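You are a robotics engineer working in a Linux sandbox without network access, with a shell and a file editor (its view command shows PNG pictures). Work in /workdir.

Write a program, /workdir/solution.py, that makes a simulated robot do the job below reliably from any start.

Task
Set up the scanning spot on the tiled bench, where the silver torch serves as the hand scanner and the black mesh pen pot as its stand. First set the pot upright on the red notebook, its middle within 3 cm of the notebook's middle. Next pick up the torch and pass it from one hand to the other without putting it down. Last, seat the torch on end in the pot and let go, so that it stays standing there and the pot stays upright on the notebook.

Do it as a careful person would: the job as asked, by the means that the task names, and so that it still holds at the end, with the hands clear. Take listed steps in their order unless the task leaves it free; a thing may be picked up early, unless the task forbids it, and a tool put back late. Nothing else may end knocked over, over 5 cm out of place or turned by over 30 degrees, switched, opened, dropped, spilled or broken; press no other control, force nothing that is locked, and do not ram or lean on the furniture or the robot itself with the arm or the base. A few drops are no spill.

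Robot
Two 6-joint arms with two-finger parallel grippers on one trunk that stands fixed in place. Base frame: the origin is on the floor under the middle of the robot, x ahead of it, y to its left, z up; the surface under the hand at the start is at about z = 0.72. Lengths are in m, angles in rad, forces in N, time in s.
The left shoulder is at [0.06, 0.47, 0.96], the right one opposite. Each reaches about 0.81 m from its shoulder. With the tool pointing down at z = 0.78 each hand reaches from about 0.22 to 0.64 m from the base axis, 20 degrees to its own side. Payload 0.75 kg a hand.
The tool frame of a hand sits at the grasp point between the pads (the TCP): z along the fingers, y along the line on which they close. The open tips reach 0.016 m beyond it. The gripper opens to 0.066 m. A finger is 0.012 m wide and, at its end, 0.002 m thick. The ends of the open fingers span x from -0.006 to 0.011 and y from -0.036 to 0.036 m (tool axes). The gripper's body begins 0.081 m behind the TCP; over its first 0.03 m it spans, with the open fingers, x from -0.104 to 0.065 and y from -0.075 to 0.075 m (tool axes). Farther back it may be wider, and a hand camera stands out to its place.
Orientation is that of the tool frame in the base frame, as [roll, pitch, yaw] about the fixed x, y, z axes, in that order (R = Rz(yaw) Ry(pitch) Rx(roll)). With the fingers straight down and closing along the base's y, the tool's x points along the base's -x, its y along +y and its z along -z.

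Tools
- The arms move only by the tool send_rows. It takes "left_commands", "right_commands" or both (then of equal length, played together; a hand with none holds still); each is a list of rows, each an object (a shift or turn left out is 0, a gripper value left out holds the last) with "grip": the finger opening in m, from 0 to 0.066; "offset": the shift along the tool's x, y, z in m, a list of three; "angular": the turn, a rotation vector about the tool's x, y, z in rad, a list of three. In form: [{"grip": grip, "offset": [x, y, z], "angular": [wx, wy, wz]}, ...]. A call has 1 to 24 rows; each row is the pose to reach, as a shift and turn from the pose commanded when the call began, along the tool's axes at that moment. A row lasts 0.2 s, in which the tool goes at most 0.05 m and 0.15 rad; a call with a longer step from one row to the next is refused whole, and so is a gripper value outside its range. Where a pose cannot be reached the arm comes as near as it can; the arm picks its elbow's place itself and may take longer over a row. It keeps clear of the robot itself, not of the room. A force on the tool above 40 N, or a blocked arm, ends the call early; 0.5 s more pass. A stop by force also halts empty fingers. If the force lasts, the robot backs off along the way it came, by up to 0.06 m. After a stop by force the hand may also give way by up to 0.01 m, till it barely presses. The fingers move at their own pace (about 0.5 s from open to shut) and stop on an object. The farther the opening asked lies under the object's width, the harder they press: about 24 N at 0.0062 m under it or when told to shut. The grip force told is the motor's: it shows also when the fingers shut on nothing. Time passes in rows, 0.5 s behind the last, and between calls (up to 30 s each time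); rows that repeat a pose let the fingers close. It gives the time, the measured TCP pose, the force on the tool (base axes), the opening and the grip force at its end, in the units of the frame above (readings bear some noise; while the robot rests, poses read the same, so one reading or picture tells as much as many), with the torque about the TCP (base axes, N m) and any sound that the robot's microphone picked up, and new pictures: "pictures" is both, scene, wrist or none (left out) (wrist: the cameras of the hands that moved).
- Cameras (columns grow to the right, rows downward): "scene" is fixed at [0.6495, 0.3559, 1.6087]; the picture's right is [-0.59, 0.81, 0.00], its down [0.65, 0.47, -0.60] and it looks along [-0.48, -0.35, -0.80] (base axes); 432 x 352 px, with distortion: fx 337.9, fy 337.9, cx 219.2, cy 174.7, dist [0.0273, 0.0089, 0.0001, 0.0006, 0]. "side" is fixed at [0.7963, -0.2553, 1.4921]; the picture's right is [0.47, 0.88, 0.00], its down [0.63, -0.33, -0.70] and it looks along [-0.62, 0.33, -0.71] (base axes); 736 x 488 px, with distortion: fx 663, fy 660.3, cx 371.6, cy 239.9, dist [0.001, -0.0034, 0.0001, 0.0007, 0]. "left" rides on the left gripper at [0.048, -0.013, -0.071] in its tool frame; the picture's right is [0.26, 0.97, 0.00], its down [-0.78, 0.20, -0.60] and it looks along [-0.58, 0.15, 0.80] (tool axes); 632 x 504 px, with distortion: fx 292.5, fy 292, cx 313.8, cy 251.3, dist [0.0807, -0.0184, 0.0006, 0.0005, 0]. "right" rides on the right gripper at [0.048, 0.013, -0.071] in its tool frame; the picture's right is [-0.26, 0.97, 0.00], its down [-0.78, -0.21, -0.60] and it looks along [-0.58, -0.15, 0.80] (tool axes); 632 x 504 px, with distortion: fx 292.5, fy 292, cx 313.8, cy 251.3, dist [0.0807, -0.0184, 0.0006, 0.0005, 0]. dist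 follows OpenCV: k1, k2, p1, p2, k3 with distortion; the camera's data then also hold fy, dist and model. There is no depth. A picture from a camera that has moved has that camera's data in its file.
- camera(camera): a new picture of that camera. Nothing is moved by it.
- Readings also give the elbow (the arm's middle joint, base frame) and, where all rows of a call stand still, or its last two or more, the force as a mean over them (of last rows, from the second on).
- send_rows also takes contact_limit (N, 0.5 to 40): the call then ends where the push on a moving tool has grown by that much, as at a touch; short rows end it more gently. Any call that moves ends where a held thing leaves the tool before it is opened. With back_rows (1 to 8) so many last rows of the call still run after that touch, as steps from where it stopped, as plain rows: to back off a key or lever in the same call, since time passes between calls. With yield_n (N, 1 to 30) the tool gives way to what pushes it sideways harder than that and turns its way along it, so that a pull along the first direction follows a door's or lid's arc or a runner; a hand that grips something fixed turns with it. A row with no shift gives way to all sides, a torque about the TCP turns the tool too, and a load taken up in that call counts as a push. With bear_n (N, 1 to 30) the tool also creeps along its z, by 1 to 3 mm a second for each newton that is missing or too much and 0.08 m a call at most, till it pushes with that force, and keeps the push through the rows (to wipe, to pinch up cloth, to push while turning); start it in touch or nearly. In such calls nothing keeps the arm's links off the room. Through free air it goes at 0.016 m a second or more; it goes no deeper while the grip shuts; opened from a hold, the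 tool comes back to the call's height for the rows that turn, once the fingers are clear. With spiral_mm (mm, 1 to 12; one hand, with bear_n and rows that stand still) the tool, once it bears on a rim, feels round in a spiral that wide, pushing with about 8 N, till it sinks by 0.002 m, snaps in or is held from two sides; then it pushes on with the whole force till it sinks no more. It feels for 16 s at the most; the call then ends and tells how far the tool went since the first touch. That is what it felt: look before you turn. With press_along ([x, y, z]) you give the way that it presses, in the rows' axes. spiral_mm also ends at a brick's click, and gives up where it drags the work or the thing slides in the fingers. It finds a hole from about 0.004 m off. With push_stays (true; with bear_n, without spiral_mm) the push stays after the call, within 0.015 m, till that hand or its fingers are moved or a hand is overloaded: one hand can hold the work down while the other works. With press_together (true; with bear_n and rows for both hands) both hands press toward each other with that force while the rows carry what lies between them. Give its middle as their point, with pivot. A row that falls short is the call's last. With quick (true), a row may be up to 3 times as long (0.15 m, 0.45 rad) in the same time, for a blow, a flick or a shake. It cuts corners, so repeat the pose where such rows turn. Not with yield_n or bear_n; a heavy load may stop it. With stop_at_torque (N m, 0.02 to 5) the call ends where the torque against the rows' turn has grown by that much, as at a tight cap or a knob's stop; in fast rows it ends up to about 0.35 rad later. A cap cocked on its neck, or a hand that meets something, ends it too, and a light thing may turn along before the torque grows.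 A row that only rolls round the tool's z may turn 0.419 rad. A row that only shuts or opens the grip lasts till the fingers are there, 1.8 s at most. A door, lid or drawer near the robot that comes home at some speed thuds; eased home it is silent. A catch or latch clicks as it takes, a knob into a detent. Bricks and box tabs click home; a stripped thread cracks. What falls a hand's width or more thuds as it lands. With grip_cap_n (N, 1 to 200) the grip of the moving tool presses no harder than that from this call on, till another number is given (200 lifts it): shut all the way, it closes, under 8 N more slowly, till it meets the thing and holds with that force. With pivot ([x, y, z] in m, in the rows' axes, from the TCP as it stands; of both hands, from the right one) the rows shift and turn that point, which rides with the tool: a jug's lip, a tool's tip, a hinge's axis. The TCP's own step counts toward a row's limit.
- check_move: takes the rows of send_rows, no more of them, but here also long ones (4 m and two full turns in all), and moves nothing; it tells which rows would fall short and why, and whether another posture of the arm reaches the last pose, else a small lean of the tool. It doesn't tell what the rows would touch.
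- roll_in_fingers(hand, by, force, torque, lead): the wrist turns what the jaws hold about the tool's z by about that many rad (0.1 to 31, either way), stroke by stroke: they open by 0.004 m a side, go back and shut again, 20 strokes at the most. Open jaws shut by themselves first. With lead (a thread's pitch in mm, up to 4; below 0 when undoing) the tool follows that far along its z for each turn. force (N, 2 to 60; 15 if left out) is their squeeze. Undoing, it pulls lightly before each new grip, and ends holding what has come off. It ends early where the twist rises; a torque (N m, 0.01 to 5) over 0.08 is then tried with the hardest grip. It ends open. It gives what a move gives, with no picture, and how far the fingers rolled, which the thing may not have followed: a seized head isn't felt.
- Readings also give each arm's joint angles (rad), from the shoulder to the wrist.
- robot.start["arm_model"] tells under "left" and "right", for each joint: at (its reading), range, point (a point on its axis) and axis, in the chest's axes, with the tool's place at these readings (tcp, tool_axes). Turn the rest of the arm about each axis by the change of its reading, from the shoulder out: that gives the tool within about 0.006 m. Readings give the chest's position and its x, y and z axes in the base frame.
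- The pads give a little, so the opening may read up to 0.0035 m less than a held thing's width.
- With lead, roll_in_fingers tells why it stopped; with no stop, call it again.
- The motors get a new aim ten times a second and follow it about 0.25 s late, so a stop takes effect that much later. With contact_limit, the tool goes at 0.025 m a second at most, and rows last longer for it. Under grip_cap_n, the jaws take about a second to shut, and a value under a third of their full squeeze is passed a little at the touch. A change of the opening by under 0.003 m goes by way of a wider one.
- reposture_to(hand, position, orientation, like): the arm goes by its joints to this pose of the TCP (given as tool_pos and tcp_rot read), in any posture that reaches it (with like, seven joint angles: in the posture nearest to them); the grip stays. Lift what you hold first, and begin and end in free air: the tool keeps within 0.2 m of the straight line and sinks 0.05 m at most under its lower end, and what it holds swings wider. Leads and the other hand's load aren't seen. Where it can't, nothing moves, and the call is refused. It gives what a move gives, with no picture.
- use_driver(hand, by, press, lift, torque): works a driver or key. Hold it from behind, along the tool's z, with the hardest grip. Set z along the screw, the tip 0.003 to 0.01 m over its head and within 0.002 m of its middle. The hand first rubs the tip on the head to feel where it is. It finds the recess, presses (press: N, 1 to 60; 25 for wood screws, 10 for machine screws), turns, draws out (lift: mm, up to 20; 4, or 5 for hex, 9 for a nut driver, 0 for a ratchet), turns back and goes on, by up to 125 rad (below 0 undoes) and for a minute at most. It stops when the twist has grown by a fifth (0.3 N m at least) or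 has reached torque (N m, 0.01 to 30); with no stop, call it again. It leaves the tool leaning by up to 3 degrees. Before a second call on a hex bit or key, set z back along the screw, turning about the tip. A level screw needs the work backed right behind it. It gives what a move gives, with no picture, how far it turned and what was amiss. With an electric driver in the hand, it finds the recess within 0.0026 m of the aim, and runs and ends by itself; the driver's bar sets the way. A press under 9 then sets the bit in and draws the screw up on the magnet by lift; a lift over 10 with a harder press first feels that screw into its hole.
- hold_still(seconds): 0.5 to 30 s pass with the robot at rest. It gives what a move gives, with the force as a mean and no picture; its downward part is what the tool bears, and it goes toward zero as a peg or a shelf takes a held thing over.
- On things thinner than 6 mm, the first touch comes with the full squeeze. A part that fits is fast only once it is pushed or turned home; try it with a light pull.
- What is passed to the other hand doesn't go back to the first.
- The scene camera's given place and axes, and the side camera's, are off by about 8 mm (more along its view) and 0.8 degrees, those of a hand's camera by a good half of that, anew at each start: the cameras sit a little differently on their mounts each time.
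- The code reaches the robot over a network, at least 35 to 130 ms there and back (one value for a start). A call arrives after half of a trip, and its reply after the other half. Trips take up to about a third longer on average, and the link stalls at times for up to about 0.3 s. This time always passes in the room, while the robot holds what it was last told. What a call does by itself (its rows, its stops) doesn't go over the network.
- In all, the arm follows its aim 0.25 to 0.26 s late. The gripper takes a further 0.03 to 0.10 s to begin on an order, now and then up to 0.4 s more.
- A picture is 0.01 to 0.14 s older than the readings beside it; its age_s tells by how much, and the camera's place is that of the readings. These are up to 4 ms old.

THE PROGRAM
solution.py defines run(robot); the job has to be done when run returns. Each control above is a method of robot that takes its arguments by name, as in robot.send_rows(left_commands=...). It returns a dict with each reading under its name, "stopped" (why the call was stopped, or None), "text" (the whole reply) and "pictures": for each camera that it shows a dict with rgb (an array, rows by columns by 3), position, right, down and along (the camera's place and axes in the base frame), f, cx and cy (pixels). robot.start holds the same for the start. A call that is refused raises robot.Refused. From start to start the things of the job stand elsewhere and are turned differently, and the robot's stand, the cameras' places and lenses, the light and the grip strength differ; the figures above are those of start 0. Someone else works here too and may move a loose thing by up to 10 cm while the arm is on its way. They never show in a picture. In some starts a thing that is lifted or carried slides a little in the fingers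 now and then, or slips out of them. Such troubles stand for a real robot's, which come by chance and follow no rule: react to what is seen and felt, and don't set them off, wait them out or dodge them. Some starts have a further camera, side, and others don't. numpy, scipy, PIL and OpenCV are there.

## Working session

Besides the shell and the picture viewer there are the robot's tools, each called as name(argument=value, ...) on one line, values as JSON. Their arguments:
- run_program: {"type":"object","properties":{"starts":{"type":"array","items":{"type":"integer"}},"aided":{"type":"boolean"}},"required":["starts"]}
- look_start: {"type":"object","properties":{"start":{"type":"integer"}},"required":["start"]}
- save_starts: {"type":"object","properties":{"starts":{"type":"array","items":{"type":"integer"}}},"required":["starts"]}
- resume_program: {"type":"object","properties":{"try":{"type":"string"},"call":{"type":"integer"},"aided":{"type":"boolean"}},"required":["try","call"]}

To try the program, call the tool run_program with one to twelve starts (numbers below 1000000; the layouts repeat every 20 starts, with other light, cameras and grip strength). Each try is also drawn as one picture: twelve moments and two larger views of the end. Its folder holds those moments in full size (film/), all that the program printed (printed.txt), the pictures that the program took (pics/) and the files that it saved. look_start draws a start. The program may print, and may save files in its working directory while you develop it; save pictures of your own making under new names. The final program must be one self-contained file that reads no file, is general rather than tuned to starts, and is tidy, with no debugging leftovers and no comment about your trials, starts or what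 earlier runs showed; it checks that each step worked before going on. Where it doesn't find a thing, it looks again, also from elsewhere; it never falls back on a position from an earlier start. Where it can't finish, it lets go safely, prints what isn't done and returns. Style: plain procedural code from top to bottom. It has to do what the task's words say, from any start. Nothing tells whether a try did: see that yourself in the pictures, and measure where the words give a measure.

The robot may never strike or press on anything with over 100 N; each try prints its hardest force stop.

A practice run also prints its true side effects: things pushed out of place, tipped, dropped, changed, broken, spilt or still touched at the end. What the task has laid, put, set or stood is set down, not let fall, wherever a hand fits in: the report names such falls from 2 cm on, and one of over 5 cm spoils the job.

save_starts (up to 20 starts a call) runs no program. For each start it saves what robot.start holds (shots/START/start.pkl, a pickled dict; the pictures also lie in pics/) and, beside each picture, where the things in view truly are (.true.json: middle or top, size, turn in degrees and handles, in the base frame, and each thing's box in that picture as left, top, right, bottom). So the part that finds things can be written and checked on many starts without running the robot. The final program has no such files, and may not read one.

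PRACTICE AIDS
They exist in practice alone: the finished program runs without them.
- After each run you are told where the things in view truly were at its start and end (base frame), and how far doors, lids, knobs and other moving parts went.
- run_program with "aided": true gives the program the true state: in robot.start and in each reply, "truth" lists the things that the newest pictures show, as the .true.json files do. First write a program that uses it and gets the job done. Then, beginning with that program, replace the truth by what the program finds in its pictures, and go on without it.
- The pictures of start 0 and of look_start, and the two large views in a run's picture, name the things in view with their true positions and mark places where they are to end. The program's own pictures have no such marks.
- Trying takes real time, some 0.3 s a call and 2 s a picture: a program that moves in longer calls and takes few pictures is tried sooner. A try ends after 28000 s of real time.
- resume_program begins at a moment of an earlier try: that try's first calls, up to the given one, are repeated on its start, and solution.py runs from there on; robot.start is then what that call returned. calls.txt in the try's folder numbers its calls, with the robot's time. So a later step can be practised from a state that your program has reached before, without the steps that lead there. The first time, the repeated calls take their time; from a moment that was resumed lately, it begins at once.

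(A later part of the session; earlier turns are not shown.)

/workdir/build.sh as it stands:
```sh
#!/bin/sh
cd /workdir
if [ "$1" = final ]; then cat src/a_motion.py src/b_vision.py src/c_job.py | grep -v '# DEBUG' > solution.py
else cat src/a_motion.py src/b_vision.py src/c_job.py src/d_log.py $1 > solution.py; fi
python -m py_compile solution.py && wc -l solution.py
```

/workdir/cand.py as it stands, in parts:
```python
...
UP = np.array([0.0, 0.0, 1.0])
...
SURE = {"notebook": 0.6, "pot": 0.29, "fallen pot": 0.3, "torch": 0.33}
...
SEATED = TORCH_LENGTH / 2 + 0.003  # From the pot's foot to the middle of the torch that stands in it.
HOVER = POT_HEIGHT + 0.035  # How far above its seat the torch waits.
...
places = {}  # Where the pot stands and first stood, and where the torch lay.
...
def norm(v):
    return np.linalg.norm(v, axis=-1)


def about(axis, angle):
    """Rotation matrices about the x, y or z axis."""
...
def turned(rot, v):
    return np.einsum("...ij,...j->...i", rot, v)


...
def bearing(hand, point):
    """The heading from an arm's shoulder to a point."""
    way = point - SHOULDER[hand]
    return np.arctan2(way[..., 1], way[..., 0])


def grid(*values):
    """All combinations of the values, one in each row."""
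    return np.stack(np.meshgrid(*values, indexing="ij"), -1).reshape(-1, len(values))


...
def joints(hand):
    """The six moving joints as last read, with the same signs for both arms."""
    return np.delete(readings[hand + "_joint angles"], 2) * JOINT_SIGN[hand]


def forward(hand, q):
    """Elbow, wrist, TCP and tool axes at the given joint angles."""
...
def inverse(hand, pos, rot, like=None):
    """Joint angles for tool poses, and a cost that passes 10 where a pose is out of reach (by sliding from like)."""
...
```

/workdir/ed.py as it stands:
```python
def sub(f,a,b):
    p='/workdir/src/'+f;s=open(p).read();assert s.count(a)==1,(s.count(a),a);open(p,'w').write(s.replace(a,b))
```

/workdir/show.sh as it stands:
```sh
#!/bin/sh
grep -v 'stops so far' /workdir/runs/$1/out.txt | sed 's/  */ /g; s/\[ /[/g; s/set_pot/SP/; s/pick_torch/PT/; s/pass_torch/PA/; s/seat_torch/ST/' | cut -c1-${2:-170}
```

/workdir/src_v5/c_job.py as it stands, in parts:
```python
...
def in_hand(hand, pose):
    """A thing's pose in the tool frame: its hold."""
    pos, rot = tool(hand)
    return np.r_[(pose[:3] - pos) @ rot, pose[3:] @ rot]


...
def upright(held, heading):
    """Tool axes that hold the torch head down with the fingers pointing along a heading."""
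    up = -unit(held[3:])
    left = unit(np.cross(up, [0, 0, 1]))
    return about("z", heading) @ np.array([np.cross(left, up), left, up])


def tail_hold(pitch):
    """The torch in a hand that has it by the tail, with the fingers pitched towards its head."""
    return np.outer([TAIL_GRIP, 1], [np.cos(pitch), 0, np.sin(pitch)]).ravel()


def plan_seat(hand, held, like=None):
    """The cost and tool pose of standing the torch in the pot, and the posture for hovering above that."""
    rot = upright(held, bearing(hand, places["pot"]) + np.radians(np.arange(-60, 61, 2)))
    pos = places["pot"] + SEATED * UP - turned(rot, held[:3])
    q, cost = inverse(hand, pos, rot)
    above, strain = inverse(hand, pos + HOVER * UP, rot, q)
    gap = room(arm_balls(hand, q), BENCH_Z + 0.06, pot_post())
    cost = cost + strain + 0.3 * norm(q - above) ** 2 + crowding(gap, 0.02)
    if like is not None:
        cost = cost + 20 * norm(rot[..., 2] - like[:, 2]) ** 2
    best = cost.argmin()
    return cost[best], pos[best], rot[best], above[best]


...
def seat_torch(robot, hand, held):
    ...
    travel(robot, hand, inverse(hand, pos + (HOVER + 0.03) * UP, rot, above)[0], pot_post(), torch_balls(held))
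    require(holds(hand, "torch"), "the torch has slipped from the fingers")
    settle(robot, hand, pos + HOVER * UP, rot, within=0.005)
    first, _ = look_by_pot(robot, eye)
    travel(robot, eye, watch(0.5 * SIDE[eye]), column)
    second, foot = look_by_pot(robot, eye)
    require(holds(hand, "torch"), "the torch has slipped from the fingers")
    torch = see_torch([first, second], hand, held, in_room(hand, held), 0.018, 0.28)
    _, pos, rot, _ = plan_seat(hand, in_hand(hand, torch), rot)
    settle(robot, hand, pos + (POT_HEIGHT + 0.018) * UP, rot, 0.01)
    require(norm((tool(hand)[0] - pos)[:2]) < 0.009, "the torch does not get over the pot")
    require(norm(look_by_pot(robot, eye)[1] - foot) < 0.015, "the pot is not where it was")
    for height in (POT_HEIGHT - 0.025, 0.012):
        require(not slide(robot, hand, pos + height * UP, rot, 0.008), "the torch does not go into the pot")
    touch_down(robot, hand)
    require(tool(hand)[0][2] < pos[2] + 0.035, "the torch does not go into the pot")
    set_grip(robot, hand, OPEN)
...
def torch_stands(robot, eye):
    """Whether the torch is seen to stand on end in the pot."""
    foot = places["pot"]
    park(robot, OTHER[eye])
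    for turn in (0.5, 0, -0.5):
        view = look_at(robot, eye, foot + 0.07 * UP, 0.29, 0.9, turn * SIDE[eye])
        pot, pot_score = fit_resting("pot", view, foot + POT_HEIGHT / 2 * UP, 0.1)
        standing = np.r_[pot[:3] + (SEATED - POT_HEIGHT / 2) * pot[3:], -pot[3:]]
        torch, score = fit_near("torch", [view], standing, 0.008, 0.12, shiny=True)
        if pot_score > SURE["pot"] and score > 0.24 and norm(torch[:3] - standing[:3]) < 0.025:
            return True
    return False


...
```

```bash
cd /workdir && cp solution_v5.py solution.py; R=$(ls runs | tail -1); echo $R; ./show.sh $R 135 | grep -v "repo l" | sed 's/p\[334 231 782\]t0//' | head -24
```

```text
056_start169
 PLAN fit_lens [0.002 0.002 0.006]
 PLAN seat 7.43 [1.2 0.88 0.97 -0. -0.19 0. ] held [0.052 0. 0.005 0.996 0. 0.087]
 147.1 ST>travel repo r [337 235 1022] g24.8 F[2 8 4]  t[342 231 972]t86 
 148.1 ST>settle rows r [334 236 1004] g24.8 F[4 7 5]  t[340 233 955]t85 
 FIT #0 left ST>look_by_pot pot 0.53 [329 243 778] [-0.01 -0.01 1. ] err [-5 12 -4]
 FIT #1 left ST>look_by_pot pot 0.49 [342 230 788] [-0.06 -0.01 1. ] err [8 -1 6]
 FIT #1 left ST>look_by_pot torch 0.44 [341 233 956] [0.04 0.16 -0.99] err [2 0 4]
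 PLAN seat 12.15 [1.16 0.93 0.79 -2.09 -0.24 2.03] held [0.046 -0.008 0.004 0.966 0.016 0.257]
 157.3 ST>settle rows r [326 244 977] g24.9 F[-10 -15 7]  t[330 234 931]t92 
 158.4 ST>settle rows r [327 243 975] g24.9 F[-11 -14 5]  t[332 233 930]t92 
 159.4 ST>settle rows r [327 244 978] g24.7 F[-6 -9 4]  t[332 234 932]t92 
 FIT #2 left ST>look_by_pot pot 0.50 [339 231 793] [-0.08 -0.01 1. ] err [5 0 11]
 162.4 ST rows r [331 247 953] g24.7 F[2 3 0]  t[336 237 906]t91 
 165.5 ST rows r [329 241 870] g24.7 F[-3 -14 8]  t[333 230 823]t92 
 167.7 ST>touch_down rows r [328 242 867] g24.7 F[-5 -17 12]  t[334 231 820]t92 
 169.9 ST>touch_down rows r [329 243 867] g24.7 F[-3 -13 11]  t[334 232 820]t92 
 171.4 ST rows r [327 242 862] g65.4 F[-5 -18 11]  t[332 232 819]t93 
 173.0 ST>withdraw rows r [311 170 868] g65.4 F[9 21 -10] p[334 230 782]t0 t[332 232 819]t93 
 176.4 ST>park>travel repo r [409 -343 1094] g65.4 F[14 7 6] p[334 230 782]t0 t[332 232 819]t93 
 FIT #3 left torch_stands>look_at pot 0.52 [340 235 789] [-0.06 -0.02 1. ] err [6 5 7]
 FIT #3 left torch_stands>look_at torch 0.43 [339 233 824] [0.08 0.02 -1. ] err [7 1 5]
 FIT #4 left pot_offset>look_at notebook 0.84 [334 255 729] [-0.89 -0.45 -0.03] err [6 13 3]
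 FIT #4 left pot_offset>look_at pot 0.57 [337 244 781] [-0.04 -0.02 1. ] err [3 14 -1]
 PLAN pot_offset [0.006 -0.011 -0. ]
```

```bash
cd /workdir && cat > solution.py <<'E'
def run(robot):
    print(*[l[:260] for l in robot.start['text'].split('\n') if not l.startswith(('left','chest','right_mom','right_elb','right_grip'))],sep='\n')
E
```

```text
(no output)
```

resume_program(try="054_start169", call=95, aided=true)

```text
start 169: the program ran to its end; ended at 156 s after 0 calls; force stops 0; side effects: torch is still touched; picture: runs/057_start169/film.png
truly, at the start (base frame, m): pen pot middle [0.317, 0.052, 0.769], turned -166.0 degrees; notebook middle [0.328, 0.242, 0.726], turned -62.0 degrees; torch middle [0.336, 0.443, 0.742], turned -153.0 degrees; low wooden cupboard middle [1.047, -0.662, 0.95], turned -90.0 degrees; upper wooden drawer middle [0.722, -0.659, 1.063], slid to 0.0 (shut 0.0, open 0.28); marker pen middle [0.33, 0.546, 0.729], turned 0.0 degrees; lower wooden drawer middle [0.722, -0.659, 0.909], slid to 0.0 (shut 0.0, open 0.28)
truly, at the end (base frame, m): pen pot middle [0.334, 0.231, 0.782], turned -141.0 degrees; notebook middle [0.328, 0.242, 0.726], turned -62.0 degrees; torch middle [0.339, 0.224, 0.945], turned 39.0 degrees; low wooden cupboard middle [1.047, -0.662, 0.95], turned -90.0 degrees; marker pen middle [0.33, 0.546, 0.729], turned 0.0 degrees; striped cushion middle [0.68, 0.194, 0.75]
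truly, parts that move: upper wooden drawer slides from 0 (shut) to 280 (open) mm: 0 at the start, 0 to 0 on the way, 0 at the end; lower wooden drawer slides from 0 (shut) to 280 (open) mm: 0 at the start, 0 to 0 on the way, 0 at the end
time: 155.8
right_tool_pos: [0.335, 0.2321, 0.9939]
right_tcp_rot: [-3.1, 1.375, -1.881]
right_contact_force: [0.8, -19.3, 3.8]
right_joint angles: [1.19, 0.871, 0.0, 0.953, -0.447, -0.061, 0.431]
right hand out of reach, approached as far as the arm can: row 1 (row 1: the arm can't take that pose from this posture; short by 0.005 m and 0.052 rad)
right joints allow a turn about the tool's z of: [2.618, -3.84]
```

```bash
cd /workdir && cp solution_v5.py solution.py
```

```text
(no output)
```

```bash
cd /workdir && python - <<'E'
from ed import sub
sub('c_job.py','''    """The cost and tool pose of standing the torch in the pot, and the posture for hovering above that."""
    rot = upright(held, bearing(hand, places["pot"]) + np.radians(np.arange(-60, 61, 2)))
    pos = places["pot"] + SEATED * UP - turned(rot, held[:3])
    q, cost = inverse(hand, pos, rot)
    above, strain = inverse(hand, pos + HOVER * UP, rot, q)
''','''    """The cost and tool pose of standing the torch in the pot, and the posture for hovering above that."""
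    # An arm that has to slide there from the posture like may lean the torch a little, far short of toppling.
    turn, lean = grid(np.radians(np.arange(-60, 61)), [0] if like is None else np.linspace(-0.12, 0.12, 9)).T
    rot = about("z", bearing(hand, places["pot"]) + turn) @ about("y", lean) @ upright(held, 0.0)
    pos = places["pot"] - turned(rot, held[:3] + SEATED * held[3:])
    above, strain = inverse(hand, pos + HOVER * UP, rot, like)
    q, cost = inverse(hand, pos, rot, above)
''')
sub('c_job.py','''        cost = cost + 20 * norm(rot[..., 2] - like[:, 2]) ** 2
''','''        pointing = forward(hand, like)[3][:, 2]
        cost = cost + 20 * norm(rot[..., 2] - pointing) ** 2 + norm(above - like) ** 2 + 250 * lean ** 2
''')
sub('c_job.py','plan_seat(hand, in_hand(hand, torch), rot)','plan_seat(hand, in_hand(hand, torch), joints(hand))')
sub('c_job.py','''    """Whether the torch is seen to stand on end in the pot."""
    foot = places["pot"]
''','''    """Whether the torch is seen from two sides to stand on end in the pot."""
    foot, sightings = places["pot"], 0
''')
sub('c_job.py','''        if pot_score > SURE["pot"] and score > 0.24 and norm(torch[:3] - standing[:3]) < 0.025:
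            return True
''','''        sightings += pot_score > SURE["pot"] and score > 0.24 and norm(torch[:3] - standing[:3]) < 0.025
        if sightings == 2:
            return True
''')
E
./build.sh final; cp solution.py cand.py; cp solution_v5.py solution.py
cat > t45.py <<'E'
import numpy as np,cand,solution_v5 as old
from scipy.spatial.transform import Rotation as R
B=[(.362,.087),(.305,.031),(.399,.076),(.447,.014),(.285,.193),(.428,.008),(.536,.147),(.47,.059),(.41,.075),(.328,.242),(.338,.033),(.386,.016),(.415,.11),(.467,-.035),(.483,.097),(.489,-.003),(.375,.107),(.349,.132),(.417,-.016),(.4,-.031)]
tot={}
for i,b in enumerate(B):
    line=''
    for S in(old,cand):
        rng=np.random.default_rng(i);bad=0;L=[];P=[]
        for k in range(60):
            S.places['pot']=np.r_[b+rng.normal(0,.008,2),S.BOOK_Z];h='right'
            p=min(np.radians(np.arange(5,46,5)),key=lambda p:S.plan_seat(h,S.tail_hold(p))[0]+3*(p-.4)**2);held=S.tail_hold(p);P.append(p)
            _,pos,rot,q0=S.plan_seat(h,held)
            h2=R.from_rotvec(rng.normal(0,.07,3)+[0,-.06,0]).apply(held.reshape(2,3)).ravel();h2[:3]+=rng.normal(0,.008,3)
            c,pos,rot,_=S.plan_seat(h,h2,rot if S is old else q0)
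            q,_=S.inverse(h,pos+.116*S.UP,rot,q0);q2,_=S.inverse(h,pos,rot,q)
            err=max(S.norm(S.forward(h,q)[2]-pos-.116*S.UP),S.norm(S.forward(h,q2)[2]-pos))
            bad+=err>.003 or np.abs(q-q0).max()>1.2 or q[4]*q0[4]<.005 or q[4]*q2[4]<.005
            L.append(np.degrees(np.arccos(min(1,-(rot@h2[3:])[2]))))
        line+=f' | bad {bad} pitch {np.degrees(np.mean(P)):.0f} lean {np.mean(L):.1f}/{max(L):.0f}';tot[S.__name__]=tot.get(S.__name__,0)+bad
    if line.count('bad 0 ')<2: print(i,line)
print(tot)
E
python t45.py
```

```text
1085 solution.py
2  | bad 3 pitch 10 lean 0.0/0 | bad 0 pitch 10 lean 1.2/3
6  | bad 28 pitch 5 lean 0.0/0 | bad 6 pitch 5 lean 4.7/7
8  | bad 1 pitch 10 lean 0.0/0 | bad 0 pitch 10 lean 1.3/3
9  | bad 28 pitch 9 lean 0.0/0 | bad 3 pitch 9 lean 4.2/7
11  | bad 1 pitch 12 lean 0.0/0 | bad 0 pitch 12 lean 0.9/3
16  | bad 1 pitch 10 lean 0.0/0 | bad 0 pitch 10 lean 1.1/5
19  | bad 1 pitch 15 lean 0.0/0 | bad 0 pitch 15 lean 0.6/2
{'solution_v5': np.int64(63), 'cand': np.int64(9)}
```

```bash
cd /workdir && ./build.sh final; awk 'length>120' solution.py; grep -n "DEBUG\|open(\|truth" solution.py; cp solution.py solution_v6.py; cp -r src src_v6
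```

```text
1085 solution.py
```

run_program(starts=[186,189,206,209,180,181,182,183,184,185,187])

```text
start 186: the program ran to its end; ended at 162 s after 100 calls; force stops 0; side effects: none; picture: runs/058_start186/film.png
truly, at the start (base frame, m): pen pot middle [0.33, -0.078, 0.769], turned -175.0 degrees; notebook middle [0.536, 0.147, 0.726], turned -112.0 degrees; torch middle [0.716, 0.23, 0.742], turned -69.0 degrees; low wooden cupboard middle [0.237, -1.173, 0.95], turned -135.0 degrees; striped cushion middle [0.583, -0.309, 0.75]
truly, at the end (base frame, m): pen pot middle [0.539, 0.132, 0.782], turned -156.0 degrees; notebook middle [0.536, 0.147, 0.726], turned -112.0 degrees; torch middle [0.54, 0.139, 0.819], turned -84.0 degrees; low wooden cupboard middle [0.237, -1.173, 0.95], turned -135.0 degrees; striped cushion middle [0.583, -0.309, 0.75]
truly, parts that move: first lid wing of the open box turns from 90 (shut) to 0 (open) degrees: 6 at the start, 6 to 6 on the way, 6 at the end; first side wall of the open box turns from 90 (shut) to 0 (open) degrees: 90 at the start, 90 to 90 on the way, 90 at the end; tuck flap of the open box turns from 90 (shut) to 0 (open) degrees: 4 at the start, 4 to 4 on the way, 4 at the end; first back ear of the open box turns from 90 (shut) to 0 (open) degrees: 90 at the start, 90 to 90 on the way, 90 at the end; lid of the open box turns from 90 (shut) to -10 (open) degrees: -8 at the start, -8 to -8 on the way, -8 at the end; rim fold of the open box turns from 90 (shut) to 0 (open) degrees: 90 at the start, 90 to 90 on the way, 90 at the end; locking flap of the open box turns from 90 (shut) to 0 (open) degrees: 90 at the start, 90 to 90 on the way, 90 at the end; front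 wall of the open box turns from 90 (shut) to 0 (open) degrees: 90 at the start, 90 to 90 on the way, 90 at the end
Done.

start 189: the program ran to its end; ended at 185 s after 108 calls; force stops 0; side effects: none; picture: runs/058_start189/film.png
truly, at the start (base frame, m): pen pot middle [0.317, 0.052, 0.769], turned -166.0 degrees; notebook middle [0.328, 0.242, 0.726], turned -62.0 degrees; torch middle [0.336, 0.443, 0.742], turned -153.0 degrees; low wooden cupboard middle [1.047, -0.662, 0.95], turned -90.0 degrees; marker pen middle [0.33, 0.546, 0.729], turned 0.0 degrees; upper wooden drawer middle [0.722, -0.659, 1.063], slid to 0.0 (shut 0.0, open 0.28); lower wooden drawer middle [0.722, -0.659, 0.909], slid to 0.0 (shut 0.0, open 0.28)
truly, at the end (base frame, m): pen pot middle [0.33, 0.25, 0.782], turned -142.0 degrees; notebook middle [0.328, 0.242, 0.726], turned -62.0 degrees; torch middle [0.328, 0.251, 0.819], turned -56.0 degrees; low wooden cupboard middle [1.047, -0.662, 0.95], turned -90.0 degrees; marker pen middle [0.33, 0.546, 0.729], turned 0.0 degrees; upper wooden drawer middle [0.722, -0.659, 1.063], slid to 0.0 (shut 0.0, open 0.28)
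truly, parts that move: upper wooden drawer slides from 0 (shut) to 280 (open) mm: 0 at the start, 0 to 0 on the way, 0 at the end; lower wooden drawer slides from 0 (shut) to 280 (open) mm: 0 at the start, 0 to 0 on the way, 0 at the end; first lid wing of the open box turns from 90 (shut) to 0 (open) degrees: 6 at the start, 6 to 6 on the way, 6 at the end; first side wall of the open box turns from 90 (shut) to 0 (open) degrees: 90 at the start, 90 to 90 on the way, 90 at the end; first back ear of the open box turns from 90 (shut) to 0 (open) degrees: 90 at the start, 90 to 90 on the way, 90 at the end
Trying again: the pot is not where it was.
Done.

start 206: the program ran to its end; ended at 168 s after 102 calls; force stops 0; side effects: none; picture: runs/058_start206/film.png
truly, at the start (base frame, m): pen pot middle [0.33, -0.078, 0.769], turned -175.0 degrees; notebook middle [0.536, 0.147, 0.726], turned -112.0 degrees; torch middle [0.716, 0.23, 0.742], turned -69.0 degrees; low wooden cupboard middle [0.237, -1.173, 0.95], turned -135.0 degrees
truly, at the end (base frame, m): pen pot middle [0.535, 0.133, 0.782], turned -145.0 degrees; notebook middle [0.536, 0.147, 0.726], turned -112.0 degrees; torch middle [0.537, 0.139, 0.819], turned -87.0 degrees; low wooden cupboard middle [0.237, -1.173, 0.95], turned -135.0 degrees; striped cushion middle [0.582, -0.309, 0.75]
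truly, parts that move: first lid wing of the open box turns from 90 (shut) to 0 (open) degrees: 6 at the start, 6 to 6 on the way, 6 at the end; first side wall of the open box turns from 90 (shut) to 0 (open) degrees: 90 at the start, 90 to 90 on the way, 90 at the end; lid of the open box turns from 90 (shut) to -10 (open) degrees: -8 at the start, -8 to -8 on the way, -8 at the end; tuck flap of the open box turns from 90 (shut) to 0 (open) degrees: 4 at the start, 4 to 4 on the way, 4 at the end; rim fold of the open box turns from 90 (shut) to 0 (open) degrees: 90 at the start, 90 to 90 on the way, 90 at the end; locking flap of the open box turns from 90 (shut) to 0 (open) degrees: 90 at the start, 90 to 90 on the way, 90 at the end; front wall of the open box turns from 90 (shut) to 0 (open) degrees: 90 at the start, 90 to 90 on the way, 90 at the end; back wall of the open box turns from 90 (shut) to 0 (open) degrees: 90 at the start, 90 to 90 on the way, 90 at the end
Done.

start 209: the program ran to its end; ended at 169 s after 106 calls; force stops 0; side effects: none; picture: runs/058_start209/film.png
truly, at the start (base frame, m): pen pot middle [0.317, 0.052, 0.769], turned -166.0 degrees; notebook middle [0.328, 0.242, 0.726], turned -62.0 degrees; torch middle [0.336, 0.443, 0.742], turned -153.0 degrees; low wooden cupboard middle [1.047, -0.662, 0.95], turned -90.0 degrees; marker pen middle [0.33, 0.546, 0.729], turned 0.0 degrees
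truly, at the end (base frame, m): pen pot middle [0.331, 0.232, 0.782], turned -141.0 degrees; notebook middle [0.328, 0.242, 0.726], turned -62.0 degrees; torch middle [0.328, 0.233, 0.819], turned -52.0 degrees; low wooden cupboard middle [1.047, -0.662, 0.95], turned -90.0 degrees; marker pen middle [0.33, 0.546, 0.729], turned 0.0 degrees; upper wooden drawer middle [0.722, -0.659, 1.063], slid to 0.0 (shut 0.0, open 0.28)
truly, parts that move: upper wooden drawer slides from 0 (shut) to 280 (open) mm: 0 at the start, 0 to 0 on the way, 0 at the end; first lid wing of the open box turns from 90 (shut) to 0 (open) degrees: 6 at the start, 6 to 6 on the way, 6 at the end; first side wall of the open box turns from 90 (shut) to 0 (open) degrees: 90 at the start, 90 to 90 on the way, 90 at the end
Done.

start 180: the program ran to its end; ended at 170 s after 107 calls; force stops 0; side effects: none; picture: runs/058_start180/film.png
truly, at the start (base frame, m): pen pot middle [0.287, -0.212, 0.769], turned -15.0 degrees; notebook middle [0.362, 0.087, 0.726], turned 0.0 degrees; torch middle [0.405, 0.297, 0.742], turned 46.0 degrees; low wooden cupboard middle [1.047, -0.862, 0.95], turned -90.0 degrees; marker pen middle [0.33, 0.429, 0.729], turned 0.0 degrees
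truly, at the end (base frame, m): pen pot middle [0.368, 0.098, 0.782], turned -11.0 degrees; notebook middle [0.362, 0.087, 0.726], turned 0.0 degrees; torch middle [0.364, 0.099, 0.819], turned -65.0 degrees; low wooden cupboard middle [1.047, -0.862, 0.95], turned -90.0 degrees; marker pen middle [0.33, 0.429, 0.729], turned 0.0 degrees; first lid wing of the open box middle [0.373, 0.644, 0.819], turned to 6.0 degrees (shut 90.0, open 0.0)
truly, parts that move: first lid wing of the open box turns from 90 (shut) to 0 (open) degrees: 6 at the start, 6 to 6 on the way, 6 at the end; first side wall of the open box turns from 90 (shut) to 0 (open) degrees: 90 at the start, 90 to 90 on the way, 90 at the end; first back ear of the open box turns from 90 (shut) to 0 (open) degrees: 90 at the start, 90 to 90 on the way, 90 at the end; back wall of the open box turns from 90 (shut) to 0 (open) degrees: 90 at the start, 90 to 90 on the way, 90 at the end; rim fold of the open box turns from 90 (shut) to 0 (open) degrees: 90 at the start, 90 to 90 on the way, 90 at the end; locking flap of the open box turns from 90 (shut) to 0 (open) degrees: 90 at the start, 90 to 90 on the way, 90 at the end; front wall of the open box turns from 90 (shut) to 0 (open) degrees: 90 at the start, 90 to 90 on the way, 90 at the end
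Done.

start 181: the program ran to its end; ended at 180 s after 110 calls; force stops 0; side effects: none; picture: runs/058_start181/film.png
truly, at the start (base frame, m): pen pot middle [0.396, -0.203, 0.769], turned -86.0 degrees; notebook middle [0.305, 0.031, 0.726], turned 6.0 degrees; torch middle [0.296, 0.343, 0.742], turned -158.0 degrees; low wooden cupboard middle [1.047, -0.762, 0.95], turned -90.0 degrees; marker pen middle [0.33, 0.439, 0.729], turned 0.0 degrees; striped cushion middle [0.68, 0.094, 0.75]
truly, at the end (base frame, m): pen pot middle [0.307, 0.05, 0.782], turned -71.0 degrees; notebook middle [0.305, 0.031, 0.726], turned 6.0 degrees; torch middle [0.305, 0.054, 0.819], turned -78.0 degrees; low wooden cupboard middle [1.047, -0.762, 0.95], turned -90.0 degrees; marker pen middle [0.33, 0.439, 0.729], turned 0.0 degrees
truly, parts that move: first lid wing of the open box turns from 90 (shut) to 0 (open) degrees: 6 at the start, 6 to 6 on the way, 6 at the end; first side wall of the open box turns from 90 (shut) to 0 (open) degrees: 90 at the start, 90 to 90 on the way, 90 at the end
Done.

start 182: the program ran to its end; ended at 169 s after 108 calls; force stops 0; side effects: none; picture: runs/058_start182/film.png
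truly, at the start (base frame, m): pen pot middle [0.365, -0.157, 0.769], turned 86.0 degrees; notebook middle [0.399, 0.076, 0.726], turned -10.0 degrees; torch middle [0.412, 0.246, 0.742], turned -169.0 degrees; low wooden cupboard middle [1.147, -1.062, 0.95], turned -90.0 degrees; first lid wing of the open box middle [0.473, 0.444, 0.819], turned to 6.0 degrees (shut 90.0, open 0.0)
truly, at the end (base frame, m): pen pot middle [0.391, 0.085, 0.782], turned 108.0 degrees; notebook middle [0.399, 0.076, 0.726], turned -10.0 degrees; torch middle [0.389, 0.089, 0.819], turned -88.0 degrees; low wooden cupboard middle [1.147, -1.062, 0.95], turned -90.0 degrees; tuck flap of the open box middle [0.483, 0.53, 0.884], turned to 4.0 degrees (shut 90.0, open 0.0); first lid wing of the open box middle [0.473, 0.444, 0.819], turned to 6.0 degrees (shut 90.0, open 0.0); lid of the open box middle [0.475, 0.53, 0.823], turned to -8.0 degrees (shut 90.0, open -10.0); first side wall of the open box middle [0.415, 0.458, 0.748], turned to 90.0 degrees (shut 90.0, open 0.0); rim fold of the open box middle [0.364, 0.53, 0.775], turned to 90.0 degrees (shut 90.0, open 0.0); marker pen middle [0.43, 0.419, 0.729], turned 0.0 degrees; locking flap of the open box middle [0.366, 0.53, 0.748], turned to 90.0 degrees (shut 90.0, open 0.0); front wall of the open box middle [0.362, 0.53, 0.748], turned to 90.0 degrees (shut 90.0, open 0.0); back wall of the open box middle [0.468, 0.53, 0.748], turned to 90.0 degrees (shut 90.0, open 0.0); open cardboard box middle [0.415, 0.53, 0.721], turned -180.0 degrees; tab pair of the open box middle [0.366, 0.53, 0.722], slid to -0.0 (shut 0.0, open 0.002); second side wall of the open box middle [0.415, 0.602, 0.748], turned to 90.0 degrees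 (shut 90.0, open 0.0)
truly, parts that move: first lid wing of the open box turns from 90 (shut) to 0 (open) degrees: 6 at the start, 6 to 6 on the way, 6 at the end; first side wall of the open box turns from 90 (shut) to 0 (open) degrees: 90 at the start, 90 to 90 on the way, 90 at the end; first front ear of the open box turns from 90 (shut) to 0 (open) degrees: 90 at the start, 90 to 90 on the way, 90 at the end; tuck flap of the open box turns from 90 (shut) to 0 (open) degrees: 4 at the start, 4 to 4 on the way, 4 at the end; first back ear of the open box turns from 90 (shut) to 0 (open) degrees: 90 at the start, 90 to 90 on the way, 90 at the end; lid of the open box turns from 90 (shut) to -10 (open) degrees: -8 at the start, -8 to -8 on the way, -8 at the end; rim fold of the open box turns from 90 (shut) to 0 (open) degrees: 90 at the start, 90 to 90 on the way, 90 at the end; locking flap of the open box turns from 90 (shut) to 0 (open) degrees: 90 at the start, 90 to 90 on the way, 90 at the end
Done.

start 183: the program ran to its end; ended at 158 s after 98 calls; force stops 0; side effects: none; picture: runs/058_start183/film.png
truly, at the start (base frame, m): pen pot middle [0.323, -0.211, 0.769], turned 63.0 degrees; notebook middle [0.447, 0.014, 0.726], turned 46.0 degrees; torch middle [0.562, 0.148, 0.742], turned 123.0 degrees; low wooden cupboard middle [0.202, -1.208, 0.95], turned -135.0 degrees
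truly, at the end (base frame, m): pen pot middle [0.44, 0.018, 0.782], turned 70.0 degrees; notebook middle [0.447, 0.014, 0.726], turned 46.0 degrees; torch middle [0.439, 0.02, 0.819], turned -93.0 degrees; low wooden cupboard middle [0.202, -1.208, 0.95], turned -135.0 degrees; striped cushion middle [0.547, -0.344, 0.75]; marker pen middle [0.606, 0.21, 0.729], turned -45.0 degrees
truly, parts that move: first lid wing of the open box turns from 90 (shut) to 0 (open) degrees: 6 at the start, 6 to 6 on the way, 6 at the end; first side wall of the open box turns from 90 (shut) to 0 (open) degrees: 90 at the start, 90 to 90 on the way, 90 at the end; lid of the open box turns from 90 (shut) to -10 (open) degrees: -8 at the start, -8 to -8 on the way, -8 at the end; first front ear of the open box turns from 90 (shut) to 0 (open) degrees: 90 at the start, 90 to 90 on the way, 90 at the end; first back ear of the open box turns from 90 (shut) to 0 (open) degrees: 90 at the start, 90 to 90 on the way, 90 at the end; rim fold of the open box turns from 90 (shut) to 0 (open) degrees: 90 at the start, 90 to 90 on the way, 90 at the end; locking flap of the open box turns from 90 (shut) to 0 (open) degrees: 90 at the start, 90 to 90 on the way, 90 at the end; front wall of the open box turns from 90 (shut) to 0 (open) degrees: 90 at the start, 90 to 90 on the way, 90 at the end
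Done.

start 184: the program ran to its end; ended at 222 s after 130 calls; force stops 0; side effects: none; picture: runs/058_start184/film.png
truly, at the start (base frame, m): pen pot middle [0.342, -0.019, 0.769], turned -105.0 degrees; notebook middle [0.285, 0.193, 0.726], turned 72.0 degrees; torch middle [0.322, 0.488, 0.742], turned -135.0 degrees; low wooden cupboard middle [0.997, -0.762, 0.95], turned -90.0 degrees; marker pen middle [0.28, 0.586, 0.729], turned 0.0 degrees; first lid wing of the open box middle [0.323, 0.743, 0.819], turned to 6.0 degrees (shut 90.0, open 0.0); striped cushion middle [0.63, 0.093, 0.75]; tuck flap of the open box middle [0.333, 0.83, 0.884], turned to 4.0 degrees (shut 90.0, open 0.0)
truly, at the end (base frame, m): pen pot middle [0.287, 0.189, 0.782], turned -91.0 degrees; notebook middle [0.285, 0.193, 0.726], turned 72.0 degrees; torch middle [0.284, 0.199, 0.819], turned -67.0 degrees; low wooden cupboard middle [0.997, -0.762, 0.95], turned -90.0 degrees
truly, parts that move: first lid wing of the open box turns from 90 (shut) to 0 (open) degrees: 6 at the start, 6 to 6 on the way, 6 at the end; tuck flap of the open box turns from 90 (shut) to 0 (open) degrees: 4 at the start, 4 to 4 on the way, 4 at the end; first side wall of the open box turns from 90 (shut) to 0 (open) degrees: 90 at the start, 90 to 90 on the way, 90 at the end; first front ear of the open box turns from 90 (shut) to 0 (open) degrees: 90 at the start, 90 to 90 on the way, 90 at the end; lid of the open box turns from 90 (shut) to -10 (open) degrees: -8 at the start, -8 to -8 on the way, -8 at the end; rim fold of the open box turns from 90 (shut) to 0 (open) degrees: 90 at the start, 90 to 90 on the way, 90 at the end; locking flap of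 the open box turns from 90 (shut) to 0 (open) degrees: 90 at the start, 90 to 90 on the way, 90 at the end; back wall of the open box turns from 90 (shut) to 0 (open) degrees: 90 at the start, 90 to 90 on the way, 90 at the end
Trying again: the torch is not where it was.
Done.

start 185: the program ran to its end; ended at 175 s after 106 calls; force stops 0; side effects: none; picture: runs/058_start185/film.png
truly, at the start (base frame, m): pen pot middle [0.333, -0.203, 0.769], turned -131.0 degrees; notebook middle [0.428, 0.008, 0.726], turned 99.0 degrees; torch middle [0.629, 0.206, 0.742], turned 176.0 degrees; low wooden cupboard middle [0.237, -1.173, 0.95], turned -135.0 degrees
truly, at the end (base frame, m): pen pot middle [0.426, 0.017, 0.782], turned -126.0 degrees; notebook middle [0.428, 0.008, 0.726], turned 99.0 degrees; torch middle [0.426, 0.02, 0.819], turned -83.0 degrees; low wooden cupboard middle [0.237, -1.173, 0.95], turned -135.0 degrees; striped cushion middle [0.583, -0.309, 0.75]
truly, parts that move: first side wall of the open box turns from 90 (shut) to 0 (open) degrees: 90 at the start, 90 to 90 on the way, 90 at the end; rim fold of the open box turns from 90 (shut) to 0 (open) degrees: 90 at the start, 90 to 90 on the way, 90 at the end; locking flap of the open box turns from 90 (shut) to 0 (open) degrees: 90 at the start, 90 to 90 on the way, 90 at the end; front wall of the open box turns from 90 (shut) to 0 (open) degrees: 90 at the start, 90 to 90 on the way, 90 at the end; first front ear of the open box turns from 90 (shut) to 0 (open) degrees: 90 at the start, 90 to 90 on the way, 90 at the end; tuck flap of the open box turns from 90 (shut) to 0 (open) degrees: 4 at the start, 4 to 4 on the way, 4 at the end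; lid of the open box turns from 90 (shut) to -10 (open) degrees: -8 at the start, -8 to -8 on the way, -8 at the end; second side wall of the open box turns from 90 (shut) to 0 (open) degrees: 90 at the start, 90 to 90 on the way, 90 at the end
Done.

start 187: the program ran to its end; ended at 205 s after 126 calls; force stops 0; side effects: none; picture: runs/058_start187/film.png
truly, at the start (base frame, m): pen pot middle [0.424, -0.123, 0.769], turned -58.0 degrees; notebook middle [0.47, 0.059, 0.726], turned -99.0 degrees; torch middle [0.441, 0.236, 0.742], turned 33.0 degrees; low wooden cupboard middle [1.197, -0.912, 0.95], turned -90.0 degrees; marker pen middle [0.48, 0.386, 0.729], turned 0.0 degrees
truly, at the end (base frame, m): pen pot middle [0.451, 0.061, 0.782], turned -40.0 degrees; notebook middle [0.47, 0.059, 0.726], turned -99.0 degrees; torch middle [0.449, 0.067, 0.819], turned -83.0 degrees; low wooden cupboard middle [1.197, -0.912, 0.95], turned -90.0 degrees; marker pen middle [0.48, 0.386, 0.729], turned 0.0 degrees; first side wall of the open box middle [0.465, 0.608, 0.748], turned to 90.0 degrees (shut 90.0, open 0.0)
truly, parts that move: first side wall of the open box turns from 90 (shut) to 0 (open) degrees: 90 at the start, 90 to 90 on the way, 90 at the end; first lid wing of the open box turns from 90 (shut) to 0 (open) degrees: 6 at the start, 6 to 6 on the way, 6 at the end; tuck flap of the open box turns from 90 (shut) to 0 (open) degrees: 4 at the start, 4 to 4 on the way, 4 at the end; rim fold of the open box turns from 90 (shut) to 0 (open) degrees: 90 at the start, 90 to 90 on the way, 90 at the end; lid of the open box turns from 90 (shut) to -10 (open) degrees: -8 at the start, -8 to -8 on the way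, -8 at the end; locking flap of the open box turns from 90 (shut) to 0 (open) degrees: 90 at the start, 90 to 90 on the way, 90 at the end; front wall of the open box turns from 90 (shut) to 0 (open) degrees: 90 at the start, 90 to 90 on the way, 90 at the end; back wall of the open box turns from 90 (shut) to 0 (open) degrees: 90 at the start, 90 to 90 on the way, 90 at the end
Done.
```

```bash
cd /workdir; cmp solution.py solution_v6.py && echo same
```

```text
same
```

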